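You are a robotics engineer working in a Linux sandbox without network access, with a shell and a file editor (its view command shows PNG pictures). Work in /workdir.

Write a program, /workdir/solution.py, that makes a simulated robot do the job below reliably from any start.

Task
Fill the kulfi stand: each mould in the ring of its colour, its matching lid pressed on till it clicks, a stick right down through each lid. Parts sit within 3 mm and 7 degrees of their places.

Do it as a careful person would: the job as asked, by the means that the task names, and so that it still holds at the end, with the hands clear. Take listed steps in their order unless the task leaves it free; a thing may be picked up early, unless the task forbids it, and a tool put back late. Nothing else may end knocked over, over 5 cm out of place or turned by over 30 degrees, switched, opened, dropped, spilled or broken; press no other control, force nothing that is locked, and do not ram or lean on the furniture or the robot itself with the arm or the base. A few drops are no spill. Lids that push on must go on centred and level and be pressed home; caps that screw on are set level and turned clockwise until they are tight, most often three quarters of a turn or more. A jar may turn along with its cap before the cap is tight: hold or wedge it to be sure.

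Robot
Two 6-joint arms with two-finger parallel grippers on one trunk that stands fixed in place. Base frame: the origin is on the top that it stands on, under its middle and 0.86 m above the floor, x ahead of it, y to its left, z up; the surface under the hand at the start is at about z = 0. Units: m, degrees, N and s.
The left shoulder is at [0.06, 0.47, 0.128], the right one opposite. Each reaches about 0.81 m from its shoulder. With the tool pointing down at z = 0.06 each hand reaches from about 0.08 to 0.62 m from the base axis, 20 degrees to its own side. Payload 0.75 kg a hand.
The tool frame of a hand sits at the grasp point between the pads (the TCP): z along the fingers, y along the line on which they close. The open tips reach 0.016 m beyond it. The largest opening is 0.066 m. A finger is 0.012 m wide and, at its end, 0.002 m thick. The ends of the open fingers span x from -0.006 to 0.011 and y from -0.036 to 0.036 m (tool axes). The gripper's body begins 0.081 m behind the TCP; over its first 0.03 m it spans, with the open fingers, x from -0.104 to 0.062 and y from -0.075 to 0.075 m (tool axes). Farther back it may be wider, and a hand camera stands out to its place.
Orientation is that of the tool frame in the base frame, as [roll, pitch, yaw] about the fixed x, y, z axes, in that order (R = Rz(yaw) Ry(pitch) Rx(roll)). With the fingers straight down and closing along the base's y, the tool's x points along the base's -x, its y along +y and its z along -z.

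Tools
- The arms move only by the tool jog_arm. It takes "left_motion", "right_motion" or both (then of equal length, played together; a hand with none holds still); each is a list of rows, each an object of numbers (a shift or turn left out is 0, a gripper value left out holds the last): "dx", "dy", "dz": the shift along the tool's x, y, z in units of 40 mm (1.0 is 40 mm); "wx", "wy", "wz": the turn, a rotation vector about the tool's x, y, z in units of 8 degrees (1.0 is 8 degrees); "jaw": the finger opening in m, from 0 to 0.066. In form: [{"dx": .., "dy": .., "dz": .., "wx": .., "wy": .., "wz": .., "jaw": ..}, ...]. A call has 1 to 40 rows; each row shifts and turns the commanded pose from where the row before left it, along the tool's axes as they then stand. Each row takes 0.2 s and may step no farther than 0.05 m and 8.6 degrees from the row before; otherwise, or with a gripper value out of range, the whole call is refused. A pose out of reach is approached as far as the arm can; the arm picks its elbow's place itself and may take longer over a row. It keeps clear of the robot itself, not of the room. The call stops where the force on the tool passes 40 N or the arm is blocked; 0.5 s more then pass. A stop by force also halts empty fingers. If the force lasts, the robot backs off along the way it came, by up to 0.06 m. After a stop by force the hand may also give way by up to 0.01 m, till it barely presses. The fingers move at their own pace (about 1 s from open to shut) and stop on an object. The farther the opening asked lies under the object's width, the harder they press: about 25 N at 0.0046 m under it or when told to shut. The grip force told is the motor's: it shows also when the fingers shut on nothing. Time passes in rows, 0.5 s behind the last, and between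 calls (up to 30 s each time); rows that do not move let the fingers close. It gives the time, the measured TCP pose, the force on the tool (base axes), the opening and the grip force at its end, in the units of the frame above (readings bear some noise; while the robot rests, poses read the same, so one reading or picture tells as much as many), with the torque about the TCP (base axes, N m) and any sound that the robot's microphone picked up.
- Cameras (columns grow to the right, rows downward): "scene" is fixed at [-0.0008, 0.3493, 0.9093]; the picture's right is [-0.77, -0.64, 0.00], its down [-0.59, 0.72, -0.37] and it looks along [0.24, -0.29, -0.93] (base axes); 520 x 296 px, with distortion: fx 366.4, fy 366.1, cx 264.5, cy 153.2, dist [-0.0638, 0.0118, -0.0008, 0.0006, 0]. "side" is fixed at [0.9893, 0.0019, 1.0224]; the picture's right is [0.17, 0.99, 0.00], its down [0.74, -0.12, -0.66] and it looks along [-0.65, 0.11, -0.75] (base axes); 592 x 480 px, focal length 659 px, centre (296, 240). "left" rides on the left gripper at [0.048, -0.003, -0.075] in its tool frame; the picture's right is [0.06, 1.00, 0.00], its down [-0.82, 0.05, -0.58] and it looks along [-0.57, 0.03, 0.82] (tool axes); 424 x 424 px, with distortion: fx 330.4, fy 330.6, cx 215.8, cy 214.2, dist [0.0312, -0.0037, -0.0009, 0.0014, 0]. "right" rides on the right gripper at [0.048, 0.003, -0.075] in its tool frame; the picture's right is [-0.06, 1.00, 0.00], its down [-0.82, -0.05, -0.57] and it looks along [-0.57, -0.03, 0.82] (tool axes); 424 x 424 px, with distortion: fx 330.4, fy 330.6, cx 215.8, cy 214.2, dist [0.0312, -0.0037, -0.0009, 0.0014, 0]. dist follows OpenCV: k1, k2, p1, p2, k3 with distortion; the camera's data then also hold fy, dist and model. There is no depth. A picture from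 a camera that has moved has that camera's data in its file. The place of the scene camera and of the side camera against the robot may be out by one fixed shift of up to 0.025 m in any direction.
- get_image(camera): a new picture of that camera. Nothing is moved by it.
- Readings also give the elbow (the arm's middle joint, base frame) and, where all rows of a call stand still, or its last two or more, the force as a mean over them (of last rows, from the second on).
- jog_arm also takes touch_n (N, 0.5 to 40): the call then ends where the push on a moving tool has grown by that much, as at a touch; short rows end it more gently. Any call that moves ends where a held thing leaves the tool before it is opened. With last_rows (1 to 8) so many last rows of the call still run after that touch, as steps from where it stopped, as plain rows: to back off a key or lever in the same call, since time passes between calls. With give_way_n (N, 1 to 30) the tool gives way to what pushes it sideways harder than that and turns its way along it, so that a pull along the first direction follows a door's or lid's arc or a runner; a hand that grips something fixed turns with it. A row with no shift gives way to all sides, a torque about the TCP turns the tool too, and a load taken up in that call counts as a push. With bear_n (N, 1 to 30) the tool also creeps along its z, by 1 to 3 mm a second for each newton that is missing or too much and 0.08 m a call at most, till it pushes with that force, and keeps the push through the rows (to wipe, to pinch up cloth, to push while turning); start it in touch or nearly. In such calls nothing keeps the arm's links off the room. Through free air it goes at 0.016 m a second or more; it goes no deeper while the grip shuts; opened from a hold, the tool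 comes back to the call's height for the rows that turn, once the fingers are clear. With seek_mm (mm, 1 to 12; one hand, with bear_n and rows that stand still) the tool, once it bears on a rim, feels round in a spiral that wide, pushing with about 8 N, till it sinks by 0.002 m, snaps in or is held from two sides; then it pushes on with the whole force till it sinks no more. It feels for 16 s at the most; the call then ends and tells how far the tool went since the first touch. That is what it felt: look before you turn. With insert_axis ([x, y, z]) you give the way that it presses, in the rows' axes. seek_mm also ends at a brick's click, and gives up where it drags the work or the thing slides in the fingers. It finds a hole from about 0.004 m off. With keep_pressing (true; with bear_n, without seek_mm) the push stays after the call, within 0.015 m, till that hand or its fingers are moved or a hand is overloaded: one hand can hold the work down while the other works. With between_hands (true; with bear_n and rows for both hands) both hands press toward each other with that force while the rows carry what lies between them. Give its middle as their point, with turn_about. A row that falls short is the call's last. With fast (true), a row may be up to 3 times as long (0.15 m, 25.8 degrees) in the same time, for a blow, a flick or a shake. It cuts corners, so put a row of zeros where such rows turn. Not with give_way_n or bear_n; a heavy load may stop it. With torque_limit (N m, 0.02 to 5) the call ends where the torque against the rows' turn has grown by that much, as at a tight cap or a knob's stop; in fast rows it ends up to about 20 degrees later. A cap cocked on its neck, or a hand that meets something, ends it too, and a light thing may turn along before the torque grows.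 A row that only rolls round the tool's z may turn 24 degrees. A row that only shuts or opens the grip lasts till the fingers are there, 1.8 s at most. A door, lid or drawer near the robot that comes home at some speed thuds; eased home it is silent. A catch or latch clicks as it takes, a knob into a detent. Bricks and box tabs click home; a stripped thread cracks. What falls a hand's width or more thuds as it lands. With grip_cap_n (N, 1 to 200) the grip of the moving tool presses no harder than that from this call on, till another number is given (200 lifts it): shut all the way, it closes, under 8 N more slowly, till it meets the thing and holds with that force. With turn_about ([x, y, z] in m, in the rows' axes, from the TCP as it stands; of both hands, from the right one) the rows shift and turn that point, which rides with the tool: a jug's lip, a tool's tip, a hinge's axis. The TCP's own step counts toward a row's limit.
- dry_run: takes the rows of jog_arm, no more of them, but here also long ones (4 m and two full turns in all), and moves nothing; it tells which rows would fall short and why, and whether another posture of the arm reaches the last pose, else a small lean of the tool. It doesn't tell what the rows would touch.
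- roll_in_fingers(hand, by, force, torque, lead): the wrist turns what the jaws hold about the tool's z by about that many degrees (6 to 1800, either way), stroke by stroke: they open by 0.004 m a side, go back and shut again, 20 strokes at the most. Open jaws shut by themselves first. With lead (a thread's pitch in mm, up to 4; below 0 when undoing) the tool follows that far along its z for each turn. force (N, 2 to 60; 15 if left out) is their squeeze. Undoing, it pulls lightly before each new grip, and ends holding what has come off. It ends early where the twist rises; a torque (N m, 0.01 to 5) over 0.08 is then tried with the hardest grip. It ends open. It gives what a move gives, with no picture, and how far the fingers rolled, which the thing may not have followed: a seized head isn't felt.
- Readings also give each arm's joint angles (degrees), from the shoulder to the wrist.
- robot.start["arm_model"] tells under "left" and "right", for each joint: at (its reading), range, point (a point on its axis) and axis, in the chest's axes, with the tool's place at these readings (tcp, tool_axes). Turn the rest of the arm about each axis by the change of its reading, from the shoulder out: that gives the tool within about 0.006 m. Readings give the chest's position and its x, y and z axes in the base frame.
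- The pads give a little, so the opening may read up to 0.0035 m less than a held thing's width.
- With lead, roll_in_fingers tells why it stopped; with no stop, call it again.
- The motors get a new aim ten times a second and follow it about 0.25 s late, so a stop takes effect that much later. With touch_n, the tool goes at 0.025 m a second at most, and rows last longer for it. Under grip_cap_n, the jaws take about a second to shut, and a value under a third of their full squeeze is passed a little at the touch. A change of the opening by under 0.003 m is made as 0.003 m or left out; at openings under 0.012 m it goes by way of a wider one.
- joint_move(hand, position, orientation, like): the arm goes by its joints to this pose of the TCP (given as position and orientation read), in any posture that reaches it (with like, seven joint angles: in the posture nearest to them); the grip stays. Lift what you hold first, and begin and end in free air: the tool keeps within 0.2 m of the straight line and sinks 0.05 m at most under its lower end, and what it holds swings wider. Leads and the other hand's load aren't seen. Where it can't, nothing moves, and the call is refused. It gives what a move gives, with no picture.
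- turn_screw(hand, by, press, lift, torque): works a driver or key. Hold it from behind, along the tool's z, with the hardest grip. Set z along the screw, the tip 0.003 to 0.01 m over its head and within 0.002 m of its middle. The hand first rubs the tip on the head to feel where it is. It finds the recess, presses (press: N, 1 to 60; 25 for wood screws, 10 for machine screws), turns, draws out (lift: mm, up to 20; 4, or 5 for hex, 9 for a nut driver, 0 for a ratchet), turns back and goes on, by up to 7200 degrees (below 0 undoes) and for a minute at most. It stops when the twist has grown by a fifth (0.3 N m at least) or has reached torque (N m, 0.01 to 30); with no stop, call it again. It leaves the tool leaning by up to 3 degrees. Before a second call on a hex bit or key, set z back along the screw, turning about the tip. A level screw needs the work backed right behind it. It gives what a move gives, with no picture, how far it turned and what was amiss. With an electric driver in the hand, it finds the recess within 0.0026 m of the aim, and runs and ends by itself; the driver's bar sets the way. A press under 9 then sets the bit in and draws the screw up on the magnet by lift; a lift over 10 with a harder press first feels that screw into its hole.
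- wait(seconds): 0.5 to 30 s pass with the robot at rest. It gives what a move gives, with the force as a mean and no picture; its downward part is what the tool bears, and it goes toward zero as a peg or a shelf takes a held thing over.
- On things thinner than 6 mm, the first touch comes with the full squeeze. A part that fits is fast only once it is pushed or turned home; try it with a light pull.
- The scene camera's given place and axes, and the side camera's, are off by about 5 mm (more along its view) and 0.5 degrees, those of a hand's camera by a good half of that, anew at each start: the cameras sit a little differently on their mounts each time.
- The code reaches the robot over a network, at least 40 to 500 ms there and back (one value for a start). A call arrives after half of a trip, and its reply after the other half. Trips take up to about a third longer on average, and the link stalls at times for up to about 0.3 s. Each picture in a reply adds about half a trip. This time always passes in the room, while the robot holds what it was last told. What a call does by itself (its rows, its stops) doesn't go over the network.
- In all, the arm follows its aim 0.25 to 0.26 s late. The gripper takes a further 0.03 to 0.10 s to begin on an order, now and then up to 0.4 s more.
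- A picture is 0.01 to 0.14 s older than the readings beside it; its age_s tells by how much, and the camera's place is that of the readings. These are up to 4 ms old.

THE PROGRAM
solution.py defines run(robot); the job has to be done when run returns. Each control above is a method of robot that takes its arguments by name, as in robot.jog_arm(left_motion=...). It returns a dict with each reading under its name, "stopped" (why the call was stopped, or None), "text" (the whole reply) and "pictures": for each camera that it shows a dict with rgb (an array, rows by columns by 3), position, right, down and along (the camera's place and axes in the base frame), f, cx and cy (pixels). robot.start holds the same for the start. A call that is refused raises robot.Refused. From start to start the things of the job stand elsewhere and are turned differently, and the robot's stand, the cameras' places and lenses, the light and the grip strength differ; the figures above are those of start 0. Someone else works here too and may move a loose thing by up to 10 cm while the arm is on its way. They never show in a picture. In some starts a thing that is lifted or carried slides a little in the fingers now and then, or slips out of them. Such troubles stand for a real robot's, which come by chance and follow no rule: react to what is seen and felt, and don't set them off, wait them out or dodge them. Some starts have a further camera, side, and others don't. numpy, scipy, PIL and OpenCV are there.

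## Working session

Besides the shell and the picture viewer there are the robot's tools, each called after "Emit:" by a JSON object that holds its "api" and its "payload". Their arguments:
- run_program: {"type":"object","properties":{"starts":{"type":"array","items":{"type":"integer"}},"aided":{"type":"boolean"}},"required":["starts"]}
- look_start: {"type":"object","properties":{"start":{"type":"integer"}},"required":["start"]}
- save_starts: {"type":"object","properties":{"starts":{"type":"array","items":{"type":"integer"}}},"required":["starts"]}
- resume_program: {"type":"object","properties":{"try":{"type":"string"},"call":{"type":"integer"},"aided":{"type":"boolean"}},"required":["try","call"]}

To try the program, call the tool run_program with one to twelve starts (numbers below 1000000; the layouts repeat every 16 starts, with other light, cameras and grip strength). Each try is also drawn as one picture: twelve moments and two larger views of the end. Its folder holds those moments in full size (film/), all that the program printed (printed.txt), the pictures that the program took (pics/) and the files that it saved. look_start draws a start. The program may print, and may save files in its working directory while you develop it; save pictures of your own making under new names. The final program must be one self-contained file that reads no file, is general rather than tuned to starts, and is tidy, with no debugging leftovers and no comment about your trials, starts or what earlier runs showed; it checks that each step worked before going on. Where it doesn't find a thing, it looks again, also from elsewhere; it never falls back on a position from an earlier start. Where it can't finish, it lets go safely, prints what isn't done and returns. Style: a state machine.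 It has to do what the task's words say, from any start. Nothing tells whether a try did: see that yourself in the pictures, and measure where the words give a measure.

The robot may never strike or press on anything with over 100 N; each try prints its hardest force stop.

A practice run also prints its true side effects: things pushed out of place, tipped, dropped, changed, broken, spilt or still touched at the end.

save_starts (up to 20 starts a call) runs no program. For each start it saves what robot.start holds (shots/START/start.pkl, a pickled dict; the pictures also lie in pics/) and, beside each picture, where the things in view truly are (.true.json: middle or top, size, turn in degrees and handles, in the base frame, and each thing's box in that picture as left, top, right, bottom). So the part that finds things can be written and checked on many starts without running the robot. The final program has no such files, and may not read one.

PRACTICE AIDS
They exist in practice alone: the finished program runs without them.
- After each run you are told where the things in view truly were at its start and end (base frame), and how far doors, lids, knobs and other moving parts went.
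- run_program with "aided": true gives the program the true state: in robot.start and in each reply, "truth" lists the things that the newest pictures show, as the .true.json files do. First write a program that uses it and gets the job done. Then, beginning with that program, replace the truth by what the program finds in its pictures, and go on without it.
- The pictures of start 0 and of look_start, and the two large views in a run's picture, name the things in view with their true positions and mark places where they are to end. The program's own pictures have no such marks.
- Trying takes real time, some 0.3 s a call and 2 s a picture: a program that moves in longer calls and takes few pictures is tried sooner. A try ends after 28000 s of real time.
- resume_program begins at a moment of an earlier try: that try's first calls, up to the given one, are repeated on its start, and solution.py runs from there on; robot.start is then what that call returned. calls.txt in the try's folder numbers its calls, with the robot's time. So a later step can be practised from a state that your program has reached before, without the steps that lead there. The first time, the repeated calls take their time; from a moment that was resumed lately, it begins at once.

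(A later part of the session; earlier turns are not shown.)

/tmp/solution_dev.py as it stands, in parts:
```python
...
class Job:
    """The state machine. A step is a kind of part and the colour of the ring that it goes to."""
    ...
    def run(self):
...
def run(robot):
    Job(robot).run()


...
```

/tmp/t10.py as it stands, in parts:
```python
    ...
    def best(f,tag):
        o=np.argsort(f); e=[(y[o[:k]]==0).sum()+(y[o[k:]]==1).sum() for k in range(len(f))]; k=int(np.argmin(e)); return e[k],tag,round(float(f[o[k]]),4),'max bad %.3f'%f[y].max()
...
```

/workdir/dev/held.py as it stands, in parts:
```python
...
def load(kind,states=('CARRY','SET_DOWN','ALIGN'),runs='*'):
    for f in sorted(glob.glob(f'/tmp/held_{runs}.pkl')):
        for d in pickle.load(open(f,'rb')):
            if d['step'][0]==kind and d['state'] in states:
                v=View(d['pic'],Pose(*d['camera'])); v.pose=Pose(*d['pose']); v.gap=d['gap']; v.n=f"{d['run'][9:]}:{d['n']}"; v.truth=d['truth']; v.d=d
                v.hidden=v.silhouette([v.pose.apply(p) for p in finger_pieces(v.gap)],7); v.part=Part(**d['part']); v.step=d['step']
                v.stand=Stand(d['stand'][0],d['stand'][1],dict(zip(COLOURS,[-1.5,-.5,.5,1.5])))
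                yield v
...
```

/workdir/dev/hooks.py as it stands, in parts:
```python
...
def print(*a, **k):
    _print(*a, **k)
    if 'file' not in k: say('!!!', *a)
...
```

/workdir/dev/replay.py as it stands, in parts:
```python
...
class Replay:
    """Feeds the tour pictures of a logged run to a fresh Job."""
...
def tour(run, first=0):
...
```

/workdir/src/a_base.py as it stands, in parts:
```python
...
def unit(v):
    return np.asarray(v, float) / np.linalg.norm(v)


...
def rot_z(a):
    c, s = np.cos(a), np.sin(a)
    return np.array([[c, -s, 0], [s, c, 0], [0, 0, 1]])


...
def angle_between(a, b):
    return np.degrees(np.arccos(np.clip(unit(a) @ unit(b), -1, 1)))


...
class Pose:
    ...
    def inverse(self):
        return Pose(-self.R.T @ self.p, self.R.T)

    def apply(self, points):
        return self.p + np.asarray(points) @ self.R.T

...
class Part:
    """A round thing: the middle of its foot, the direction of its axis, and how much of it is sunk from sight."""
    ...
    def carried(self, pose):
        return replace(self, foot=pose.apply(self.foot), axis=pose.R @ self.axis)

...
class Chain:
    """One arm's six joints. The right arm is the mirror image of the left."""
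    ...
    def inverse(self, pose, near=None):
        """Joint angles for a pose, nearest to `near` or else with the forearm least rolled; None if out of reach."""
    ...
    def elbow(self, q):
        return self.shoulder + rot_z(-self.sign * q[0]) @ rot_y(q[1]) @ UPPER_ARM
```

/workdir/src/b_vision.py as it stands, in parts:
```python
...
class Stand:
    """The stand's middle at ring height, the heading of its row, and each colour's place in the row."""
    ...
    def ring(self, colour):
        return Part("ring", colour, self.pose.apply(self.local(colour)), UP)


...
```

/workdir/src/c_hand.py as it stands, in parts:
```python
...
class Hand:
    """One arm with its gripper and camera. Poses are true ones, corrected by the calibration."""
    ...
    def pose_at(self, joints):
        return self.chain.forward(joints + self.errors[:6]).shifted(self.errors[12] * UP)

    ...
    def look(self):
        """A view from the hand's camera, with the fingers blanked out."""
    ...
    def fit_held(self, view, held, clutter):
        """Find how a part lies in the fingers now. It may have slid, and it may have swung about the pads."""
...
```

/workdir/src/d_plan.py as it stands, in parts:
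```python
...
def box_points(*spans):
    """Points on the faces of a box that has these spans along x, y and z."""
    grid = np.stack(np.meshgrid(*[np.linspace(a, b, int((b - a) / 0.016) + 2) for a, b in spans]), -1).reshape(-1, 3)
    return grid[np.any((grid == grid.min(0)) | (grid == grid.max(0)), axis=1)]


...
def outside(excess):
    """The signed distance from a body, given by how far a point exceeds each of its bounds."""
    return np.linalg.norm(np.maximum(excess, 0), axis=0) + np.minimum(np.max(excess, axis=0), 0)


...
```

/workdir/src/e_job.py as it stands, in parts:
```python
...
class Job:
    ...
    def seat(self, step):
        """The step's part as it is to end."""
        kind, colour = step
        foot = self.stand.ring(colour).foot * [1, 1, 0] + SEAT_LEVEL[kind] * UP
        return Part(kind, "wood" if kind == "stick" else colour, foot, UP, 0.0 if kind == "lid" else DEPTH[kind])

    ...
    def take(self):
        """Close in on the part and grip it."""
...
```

View /tmp/m.png

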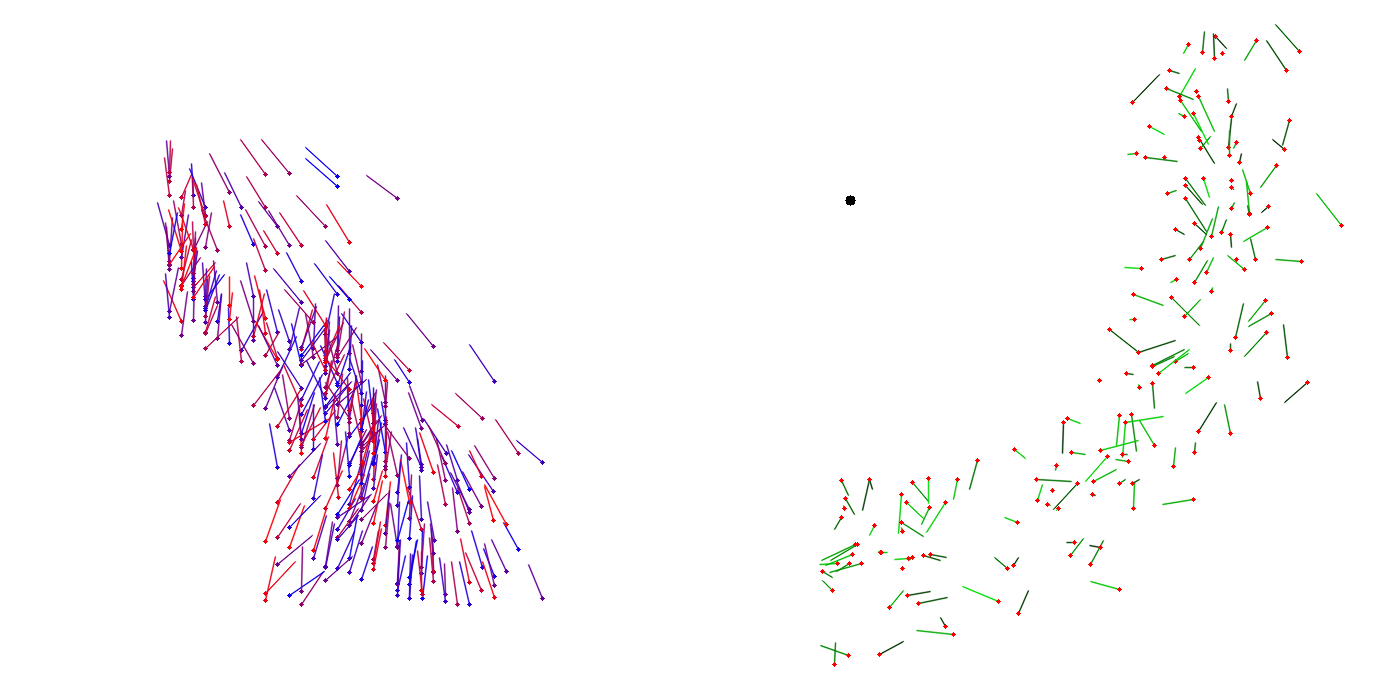

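```bash
cd /workdir/dev && cat > t_dry2.py <<'E'
from exp import *
B=pickle.load(open('/tmp/B.pkl','rb')); C=Chain('left')
B=[b for b in B if 'body' in b[0]]
P=np.array([b[1] for b in B]); R=np.array([b[2] for b in B]); Q=np.array([C.inverse(Pose(p,r)) for p,r in zip(P,R)])
P=P-C.shoulder*[1,1,0]; U=np.array([C.elbow(q) for q in Q])-C.shoulder
G=box_points((0,.064),(0,.064),(0,.064))/.064
def pts(lo,hi): return P[:,None]+np.einsum('nij,kj->nki',R,lo+G*(hi-lo))
def box(X,hx,hy,top): return outside([np.abs(X[...,0])-hx,np.abs(X[...,1])-hy,X[...,2]-top]).min(1)
def arm(X):
    X=X-[0,0,.128]; s=np.clip((X*U[:,None]).sum(-1)/(U*U).sum(-1)[:,None],0,1); return np.linalg.norm(X-s[...,None]*U[:,None],axis=-1).min(1)
def d(x):
    F=pts(np.array([x[3],-x[5],-.08]),np.array([x[4],x[5],x[6]])); H=pts(np.array([x[8],-x[10],-.14]),np.array([x[9],x[10],x[11]]))
    return np.array([box(F,*x[:3])-.02,arm(F)-x[7],arm(H)-x[7],box(H,*x[:3])-.02])
rng=np.random.default_rng(0); best=None
for t in range(10):
    x0=np.array([.11,.11,.06,-.016,.03,.045,.015,.06,-.04,.06,.075,-.08])+rng.normal(size=12)*.006
    s=least_squares(lambda x:np.append(d(x).min(0),0.01*(x-x0)),x0,loss='soft_l1',f_scale=.002,max_nfev=40)
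    if best is None or s.cost<best.cost: best=s
e=d(best.x); print(best.x*1000,np.percentile(e.min(0),[1,10,50,90,99])*1000,np.bincount(e.argmin(0)))
for k in range(4):
    if (e.argmin(0)==k).any(): print(k,np.percentile(e[k][e.argmin(0)==k],[1,10,50,90,99])*1000)
E
python3 t_dry2.py
```

```text
[ 68.38  57.52  73.41 -15.76  23.55  57.33  12.34  35.57 -40.41  39.77  75.22 -37.62] [-13.51  -8.16  -0.24   9.82  31.53] [142  15  61 125]
0 [-12.12  -8.6   -0.01   9.83  22.45]
1 [-7.85 -4.5  -0.64  3.13  7.19]
2 [-13.3   -7.32   0.41   7.53  28.44]
3 [-13.6   -8.36  -0.46  10.55  45.16]
```

```bash
cd /workdir && cat > dev/slides.py <<'E'
"""Held parts whose measured slide (less the fit's error against the truth) or swing is large."""
import sys,re,glob,numpy as np
n=0
for pat in sys.argv[1:]:
  for f in sorted(glob.glob(f'/workdir/runs/{pat}*/log.txt')):
    first=None
    for l in open(f):
        if ' TAKE ' in l: first=None; n+=1
        m=re.search(r"held (.*) mid.*lean (\S+) slid \[(.*?)\] seen (\S+) q (\S+).*err \[(.*)\] tilt (\d+)/(\d+)",l)
        if 'held None' in l: print(f.split('/')[3],l.strip()[:150])
        if not m: continue
        s=np.array(m[3].split(),float); e=np.linalg.norm(np.array(m[6].split(),float)); first=float(m[2]) if first is None else first
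        if e<2.5 and (np.linalg.norm(s)>3.5 or (int(m[8])>3 and first==float(m[2]))): print(f.split('/')[3],l[:9],m[1],'lean',m[2],'slid',s,'err %.1f'%e,'tilt',m[7],m[8])
print(n,'grips')
E
python3 dev/slides.py 017 018 | head -30; grep -h "still False" -B0 runs/01[78]*/log.txt | wc -l
```

```text
017_start0 279  557  yellow mould lean 55.0 slid [-0.9  0.8  3.3] err 2.4 tilt 2 3
017_start0 604 1112  stick lean 12.2 slid [0.6 0.3 0.4] err 1.4 tilt 7 7
017_start1 307  505  green lid lean -3.3 slid [-0.2  0.   5.2] err 0.6 tilt 2 1
017_start1 309  508  green lid lean -3.9 slid [-0.2 -0.   5. ] err 0.9 tilt 1 1
017_start7 287  597  green lid lean -3.6 slid [1.  0.1 4.7] err 1.6 tilt 1 1
017_start7 289  601  green lid lean -3.6 slid [1.1 0.1 4.6] err 1.6 tilt 0 1
179 grips
17
```

```bash
cd /workdir && awk '$1>=295 && $1<=313' runs/017_start1/log.txt | cut -c1-175 | tr -s ' ' | head -28
```

```text
295 488 mv 9 [277.9 264.2 170.1] hd -45 ln 9 lead [ 0.8 -0.1 7.1] F [ 2.8 -2.4 1.5] gap 65.5 q [43, -16, 119, -4, 67, -4]
296 488 fit yellow lid mid [311.8 224.5 96.3] ax [ 0.2 0.1 57.3] moved [-0.8 -0.6 0.3] seen 0.67 q 0.98 | err [-0.8 0.4 1.3] tilt 0/0
296 488 APPROACH ('lid', 'green') 1
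297 492 mv 11 [263.4 404.3 108.2] hd -30 ln 1 lead [0.9 0.5 3.3] F [ 2.8 -0.9 -0.2] gap 65.5 q [19, -24, 137, -5, 64, -13]
298 492 # dry_run {'every row is in reach': ''}
299 492 still True [99.6 99.2 4.5]
299 492 fit green lid mid [261.7 407.8 21.6] ax [ 0.8 -1.2 57.3] moved [-0.1 0.7 0. ] seen 1.00 q 0.81 | err [-0.1 0.5 1.6] tilt 1/0
299 492 TAKE ('lid', 'green') 1
300 494 mv 4 [261.5 407.2 66.4] hd -30 ln 4 lead [ 1.7 -0.5 0.6] F [-0.3 -0.7 1.8] gap 65.5 q 
301 494 still True [99.6 98.6 2.7]
302 495 mv 2 [262.5 407.1 57.9] hd -30 ln 4 lead [ 1.3 -0.5 1.1] F [ 0.9 -0.4 2.1] gap 35.6 q 
303 497 mv 6 [264.8 406.3 39.2] hd -30 ln 4 lead [ 0.1 -0.6 -0.2] F [0.3 0.2 0.9] gap 35.6 q 
303 497 lowered: miss [0.7 0.1 0.6] F [0.3 0.2 0.9]
304 498 mv 1 [264.3 405.8 38.7] hd -30 ln 4 lead [ 0.9 -0.1 0.5] F [0. 0. 1.3] gap 14.1 q 
304 498 CARRY ('lid', 'green') 1
305 500 mv 5 [264.2 404.8 79.9] hd -31 ln 4 lead [ 5.1 -0.8 5.9] F [ 0.1 -0.4 -2.4] gap 14.1 q 
306 505 mv 21 [313.1 155.8 144.9] hd -60 ln 5 lead [-1.2 -2.3 2.5] F [ 0. -0.1 1.7] gap 14.1 q [51, 7, 98, -3, 70, -11]
307 505 held green lid mid [312. 157.1 122.6] ax [-0.6 1.6 57.3] lean -3.3 slid [-0.2 0. 5.2] seen 0.42 q 0.80 n27 | err [-0.1 -0. 0.6] tilt 2/1
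307 505 ENTER ('lid', 'green') 1
308 508 mv 2 [312.3 155.1 135.9] hd -60 ln 3 lead [ 1.8 -3.4 5.8] F [-2.2 3.1 -1.3] gap 14.1 q 
309 508 held green lid mid [310.5 157.1 113.8] ax [ 0.3 -0.6 57.3] lean -3.9 slid [-0.2 -0. 5. ] seen 0.41 q 0.82 n27 | err [-0.5 -0. 0.8] tilt 1/1
310 512 mv 2 [312.1 155.2 127.6] hd -60 ln 4 lead [ 1. -0.2 12.1] F [ 3.3 -3.4 0. ] gap 14.1 q 
310 512 settled: miss [-0.2 0.1 -1.5]
310 512 SET_DOWN ('lid', 'green') 1
311 513 mv 3 [313.5 154.5 118.4] hd -60 ln 4 lead [ 0.3 0.8 -0.1] F [ 0.1 -0.5 9.6] gap 14.1 q 
311 513 lowered: miss [ 1.2 -0.6 1.2] F [ 0.1 -0.5 9.6]
312 514 mv 1 [313.6 154.1 118.5] hd -60 ln 4 lead [ 1.4 -1.5 7.9] F [-0.1 -0.3 3.4] gap 14.1 q 
313 515 mv 1 [312.9 154.2 118.7] hd -60 ln 4 lead [ 2. -1.6 7.8] F [ 0.5 -0.4 -0.9] gap 36.3 q 
```

```bash
cd /workdir && cat > dev/held2.py <<'E'
"""Cache of held-part views with their priors, from logged runs: /tmp/held_RUN.pkl"""
from replay import *
import re, os
def harvest(run):
    f=f'/tmp/held_{run}.pkl'
    if os.path.exists(f): return pickle.load(open(f,'rb'))
    J,views,truth,log=tour(run); H=J.hand; R=J.robot; poses={}; pics={}
    for i,(n,k,r) in enumerate(log):
        if i and 'left_position' in r: H.take(r)
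        poses[i]=(H.joints.copy(),H.gap)
    out=[]; st=None; part=None
    for l in open(f'/workdir/runs/{run}/log.txt'):
        m=re.match(r" *(\d+) +\d+ ([A-Z_]+) \('(\w+)', '(\w+)'",l)
        if m:
            if st=='TAKE' and m[2] in('CARRY','SET_DOWN'):
                h=part.carried(H.pose_at(poses[int(m[1])][0]).inverse()); prior=(h.foot*[1,0,1],unit(h.axis*[1,0,1]))
            st,kind,col=m[2],m[3],m[4]; k=0
        m=re.match(r" *(\d+) +\d+ +(fit|held) .* mid \[(.*?)\] ax \[(.*?)\]",l)
        if m and m[2]=='fit' and st=='APPROACH':
            ax=unit(np.array(m[4].split(),float)); part=Part(kind,'wood' if kind=='stick' else col,np.zeros(3),ax); part.foot=np.array(m[3].split(),float)/1000-ax*part.height/2
        if re.match(r" *(\d+) +\d+ +held",l):
            n=int(l.split()[0]); k+=1
            out.append(dict(run=run,n=n,state=st,sunk=0.018*(st=='ENTER' and k==2),kind=kind,colour=part.colour,ring=col,prior=prior,joints=poses[n][0],gap=poses[n][1],reply=log[n][2]))
    D=dict(cases=out,errors=H.errors,start=log[0][2],stand=(J.stand.centre,J.stand.heading,J.stand.slots)); pickle.dump(D,open(f,'wb')); return D
def cases(run,kind):
    D=harvest(run); R=Replay(); R.start=D['start']; H=Hand(R,'left'); H.errors=D['errors']; S=Stand(*D['stand']); J=Job(R); J.stand=S
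    G=Pose(S.centre*[1,1,0],rot_z(np.radians((S.heading+45)%90-45)))@Pose(np.array([-.32,-round(S.centre[1]*20)/20,0]),np.eye(3))
    for c in D['cases']:
        if c['kind']!=kind: continue
        H.joints,H.gap=c['joints'],c['gap']; R.get_image=lambda camera,c=c:c['reply']; v=H.look(); v.n=c['n']
        prior=Part(kind,c['colour'],*c['prior'],c['sunk']); p=prior.carried(H.pose)
        name={'mould':f'{p.colour} kulfi mould','lid':f'{p.colour} mould lid','stick':'kulfi stick'}[kind]
        ts=[t for t in c['reply'].get('truth',[]) if t['name']==name]
        if not ts: continue
        t=min(ts,key=lambda t:np.linalg.norm(G.apply(t['centre'])-p.middle))
        clutter=[] if kind=='stick' else [S.ring(c['ring'])]+([J.seat(('mould',c['ring']))] if kind=='lid' else [])
        yield c,H,v,prior,clutter,G.apply(t['centre']),t['tilt']
if __name__=='__main__':
    import glob
    from multiprocessing import Pool
    def f(r): harvest(r); return 0
    Pool(2).map(f,[d.split('/')[-1] for p in sys.argv[1:] for d in glob.glob(f'/workdir/runs/{p}*')])
E
cat > dev/t_held2.py <<'E'
from held2 import *
import glob
from multiprocessing import Pool
kind=sys.argv[1]
if os.environ.get('PATCH'): exec(open(os.environ['PATCH']).read())
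def one(run):
    rows=[]
    for c,H,v,prior,clutter,centre,tilt in cases(run,kind):
        if c['sunk'] and kind=='mould': continue
        h=H.fit_held(v,prior,clutter); p0=prior.carried(H.pose)
        if h is None: rows.append((run[4:],c['n'],np.nan,np.nan,np.nan,np.nan,0)); continue
        p=h.carried(H.pose); e=(p.middle-centre)*1000
        rows.append((run[4:],c['n'],np.hypot(*e[:2]),e[2],p.tilt-tilt,angle_between(h.axis,prior.axis),round(np.degrees(np.arctan2(prior.axis[0],-prior.axis[2])))))
    return rows
rows=sum(Pool(2).map(one,sorted(d.split('/')[-1] for p in sys.argv[2:] for d in glob.glob(f'/workdir/runs/{p}*'))),[])
A=np.array([r[2:] for r in rows]); print(len(A),'none',np.isnan(A[:,0]).sum())
for i,n in enumerate(('xy','z','tilt','swing')): print(n,np.nanpercentile(np.abs(A[:,i]),[50,75,90,97,100]),'mean %.2f'%np.nanmean(A[:,i]))
for r in sorted(rows,key=lambda r:-np.nan_to_num(r[2]+abs(r[4])/2,nan=99))[:int(os.environ.get('TOP',8))]: print(r[0],r[1],np.round(r[2:],1))
E
cd dev && time python3 held2.py 017 018 && time python3 t_held2.py mould 017 018
```

```text
182 none 0
xy [1.76 2.41 3.23 3.93 6.86] mean 1.94
z [0.83 1.26 1.73 2.07 2.77] mean -0.79
tilt [0.9  1.62 2.54 4.93 9.93] mean -0.25
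swing [1.26 1.98 3.9  5.   8.48] mean 1.70
start25 94 [ 6.9 -2.2 -7.6  8.   0. ]
start25 92 [ 3.9 -1.1 -9.9  4.3  0. ]
start25 79 [ 5.2 -1.6  6.   7.1  0. ]
start0 60 [ 3.8 -1.6 -4.8  5.   0. ]
start18 103 [ 3.7 -1.4 -4.7  8.5 60. ]
start26 113 [ 3.4 -0.3  5.   5.  20. ]
start18 101 [ 3.2 -1.1  5.1  6.3 60. ]
start21 74 [ 3.8 -1.   3.8  3.8  0. ]
real	0m56.783s
user	1m23.029s
sys	0m6.612s

real	1m28.727s
user	1m32.430s
sys	0m14.655s
```

```bash
cd /workdir; cat build.sh; wc -l src/*.py; cat src/a_base.py
```

```text
#!/bin/sh
# build.sh [dev]  -> solution.py
cd /workdir && python3 - "$1" <<'P'
import sys,glob
text="\n\n\n".join(open(f).read().strip("\n") for f in sorted(glob.glob("src/*.py")))+"\n"
if sys.argv[1]=="dev": text+=open("dev/hooks.py").read()
open("solution.py","w").write(text); compile(text,"solution.py","exec"); print(len(text.splitlines()),"lines")
P
  235 src/a_base.py
  357 src/b_vision.py
  258 src/c_hand.py
  246 src/d_plan.py
  440 src/e_job.py
 1536 total
"""Fill the kulfi stand: moulds into their rings, lids pressed on, sticks through the lids.

One arm does the job. It first calibrates itself and its hand camera on the stand's rings; then a
state machine takes part after part: look, grip, see how it is held, put in place, look again.
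Lengths are in metres; headings and leans are in degrees, joint angles in radians.
"""
from collections import Counter
from dataclasses import dataclass, replace
from enum import Enum, auto

import cv2
import numpy as np
from scipy.ndimage import map_coordinates
from scipy.optimize import least_squares
from scipy.spatial.transform import Rotation

# ---------------------------------------------------------------------------------------- parts

COLOURS = ("blue", "green", "yellow", "red")
BOARD_TOP = 0.008
RING_TOP, RING_DEPTH, RING_OUTER, RING_INNER, RING_PITCH = 0.055, 0.0054, 0.028, 0.0194, 0.068
MOULD_HEIGHT, MOULD_FOOT, MOULD_MOUTH = 0.075, 0.0152, 0.02205
LID_RADIUS, LID_DISC, LID_HEIGHT, BOSS_RADIUS = 0.02535, 0.0113, 0.023, 0.0075
BORE_RADIUS, BORE_TOP = 0.00265, 0.0209
SHAFT_RADIUS, POINT_LENGTH, SHAFT_LENGTH, KNOB_RADIUS, STICK_LENGTH = 0.0025, 0.005, 0.079, 0.007, 0.108
STAND_SIZE = np.array([0.284, 0.068, RING_TOP])
MOULD_DEPTH, LID_DEPTH, STICK_DEPTH = 0.0375, 0.009, 0.0805     # how far each goes into or over what takes it
HOLDER_DEPTH = 0.04                                             # how deep the sticks stand in their holder

# Each shape is a list of convex pieces, each given by (radius, height) along the axis.
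SHAPES = {
    "mould": [[(MOULD_FOOT, 0.0), (MOULD_MOUTH, MOULD_HEIGHT)]],
    "lid": [[(LID_RADIUS, 0.0), (LID_RADIUS, LID_DISC)], [(BOSS_RADIUS, LID_DISC), (BOSS_RADIUS, LID_HEIGHT)]],
    "stick": [[(0.0006, 0.0), (SHAFT_RADIUS, POINT_LENGTH), (SHAFT_RADIUS, SHAFT_LENGTH)],
              [(0.004, SHAFT_LENGTH), (KNOB_RADIUS, 0.083), (KNOB_RADIUS, 0.104), (0.004, STICK_LENGTH)]],
    "ring": [[(RING_OUTER, 0.0)]],
    "holder": [[(0.035, 0.0), (0.035, HOLDER_DEPTH)]],
}

# Hue, its tolerance (degrees) and the least saturation of each material.
HUES = {"red": (2, 12, 0.5), "yellow": (48, 8, 0.55), "green": (127, 22, 0.38), "blue": (219, 13, 0.38),
        "wood": (35, 10, 0.28)}

UP = np.array([0.0, 0.0, 1.0])


# ------------------------------------------------------------------------------------- geometry

def unit(v):
    return np.asarray(v, float) / np.linalg.norm(v)


def rot_x(a):
    c, s = np.cos(a), np.sin(a)
    return np.array([[1, 0, 0], [0, c, -s], [0, s, c]])


def rot_y(a):
    c, s = np.cos(a), np.sin(a)
    return np.array([[c, 0, s], [0, 1, 0], [-s, 0, c]])


def rot_z(a):
    c, s = np.cos(a), np.sin(a)
    return np.array([[c, -s, 0], [s, c, 0], [0, 0, 1]])


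def from_rotvec(w):
    return cv2.Rodrigues(np.asarray(w, float))[0]


def to_rotvec(R):
    return Rotation.from_matrix(R).as_rotvec()


def angle_between(a, b):
    return np.degrees(np.arccos(np.clip(unit(a) @ unit(b), -1, 1)))


def turn_onto(a, b):
    """The least rotation that takes direction a onto direction b."""
    normal = np.cross(a, b)
    return from_rotvec(normal / max(np.linalg.norm(normal), 1e-12) * np.radians(angle_between(a, b)))


def wrap(degrees):
    return (degrees + 180) % 360 - 180


def heading_of(v):
    return np.degrees(np.arctan2(v[1], v[0]))


def toward(heading):
    return np.array([np.cos(np.radians(heading)), np.sin(np.radians(heading)), 0.0])


def flat_distance(a, b):
    return float(np.hypot(a[0] - b[0], a[1] - b[1]))


def aim(heading, lean=0.0):
    """Tool rotation with the fingers down, leaning toward a heading, and the jaws closing level."""
    return rot_z(np.radians(heading)) @ rot_y(-np.radians(lean)) @ np.diag([-1.0, 1.0, -1.0])


def frame_about(axis):
    """A rotation whose z is this axis and whose y is level."""
    return rot_z(np.arctan2(axis[1], axis[0])) @ rot_y(np.arctan2(np.hypot(axis[0], axis[1]), axis[2]))


def circle(radius, height, n=64):
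    t = np.arange(n) * 2 * np.pi / n
    return np.column_stack([radius * np.cos(t), radius * np.sin(t), np.full(n, height)])


@dataclass
class Pose:
    p: np.ndarray
    R: np.ndarray

    def __matmul__(self, other):
        return Pose(self.p + self.R @ other.p, self.R @ other.R)

    def inverse(self):
        return Pose(-self.R.T @ self.p, self.R.T)

    def apply(self, points):
        return self.p + np.asarray(points) @ self.R.T

    def shifted(self, shift):
        return Pose(self.p + shift, self.R)

    def blend(self, other, share):
        return Pose(self.p + share * (other.p - self.p), self.R @ from_rotvec(share * to_rotvec(self.R.T @ other.R)))


@dataclass(eq=False)
class Part:
    """A round thing: the middle of its foot, the direction of its axis, and how much of it is sunk from sight."""
    kind: str
    colour: str
    foot: np.ndarray
    axis: np.ndarray
    sunk: float = 0.0

    @property
    def name(self):
        return self.kind if self.colour == "wood" else f"{self.colour} {self.kind}"

    @property
    def height(self):
        return SHAPES[self.kind][-1][-1][1]

    @property
    def middle(self):
        return self.at(self.height / 2)

    @property
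    def tilt(self):
        return angle_between(self.axis, UP)

    def at(self, height):
        return self.foot + height * self.axis

    def carried(self, pose):
        return replace(self, foot=pose.apply(self.foot), axis=pose.R @ self.axis)

    def shifted(self, shift):
        return replace(self, foot=self.foot + shift)

    def turned(self, pivot, R):
        return self.carried(Pose(pivot - R @ pivot, R))

    def pieces(self, n=64):
        """Points on the rims of each convex piece, as far as it is not sunk."""
        body, pieces = Pose(self.foot, frame_about(self.axis)), []
        for piece in SHAPES[self.kind]:
            radii, heights = np.transpose(piece)
            if heights[-1] >= self.sunk:
                rims = [circle(np.interp(h, heights, radii), h, n) for h in np.maximum(heights, self.sunk)]
                pieces.append(body.apply(np.vstack(rims)))
        return pieces

    @property
    def bottom(self):
        return np.vstack(self.pieces(16))[:, 2].min()


# ----------------------------------------------------------------------------------- kinematics

UPPER_ARM, FOREARM, TOOL_LENGTH = np.array([0.06, 0.0, 0.3]), 0.3, 0.2
FLANGE = np.array([[0.0, 0.0, 1.0], [0.0, 1.0, 0.0], [-1.0, 0.0, 0.0]])
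JOINT_LOW = np.radians([-172, -101, 28, -170, -102, -170])
JOINT_HIGH = np.radians([172, 68, 175, 170, 123, 170])


class Chain:
    """One arm's six joints. The right arm is the mirror image of the left."""

    def __init__(self, side):
        self.sign = 1 if side == "left" else -1
        self.shoulder = np.array([0.06, 0.47 * self.sign, 0.128])

    def forward(self, q):
        upper = rot_z(-self.sign * q[0]) @ rot_y(q[1])
        fore = upper @ rot_y(q[2] - np.pi / 2)
        hand = fore @ rot_x(-self.sign * q[3]) @ rot_y(q[4]) @ rot_x(-self.sign * q[5])
        return Pose(self.shoulder + upper @ UPPER_ARM + FOREARM * fore[:, 0] + TOOL_LENGTH * hand[:, 0], hand @ FLANGE)

    def inverse(self, pose, near=None):
        """Joint angles for a pose, nearest to `near` or else with the forearm least rolled; None if out of reach."""
        wrist = pose.p - TOOL_LENGTH * pose.R[:, 2] - self.shoulder
        span, upper = np.linalg.norm(wrist), np.linalg.norm(UPPER_ARM)
        if not 0.02 < span < upper + FOREARM:
            return None
        crook = np.arctan2(UPPER_ARM[0], UPPER_ARM[2])
        swing = np.arctan2(wrist[1], wrist[0])
        lift = (np.pi / 2 - crook - np.arcsin(wrist[2] / span)
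                - np.arccos((upper ** 2 + span ** 2 - FOREARM ** 2) / (2 * upper * span)))
        elbow = np.pi + crook - np.arccos((upper ** 2 + FOREARM ** 2 - span ** 2) / (2 * upper * FOREARM))
        M = (rot_z(swing) @ rot_y(lift + elbow - np.pi / 2)).T @ pose.R @ FLANGE.T
        postures = [np.array([-self.sign * swing, lift, elbow, -self.sign * np.arctan2(s * M[1, 0], -s * M[2, 0]),
                              s * np.arccos(np.clip(M[0, 0], -1, 1)),
                              -self.sign * np.arctan2(s * M[0, 1], s * M[0, 2])]) for s in (1, -1)]
        return min(postures, key=lambda q: abs(q[3]) if near is None else np.abs(q - near)[3:].sum())

    @staticmethod
    def allows(q):
        return q is not None and bool(np.all(q > JOINT_LOW) and np.all(q < JOINT_HIGH))

    def elbow(self, q):
        return self.shoulder + rot_z(-self.sign * q[0]) @ rot_y(q[1]) @ UPPER_ARM
```

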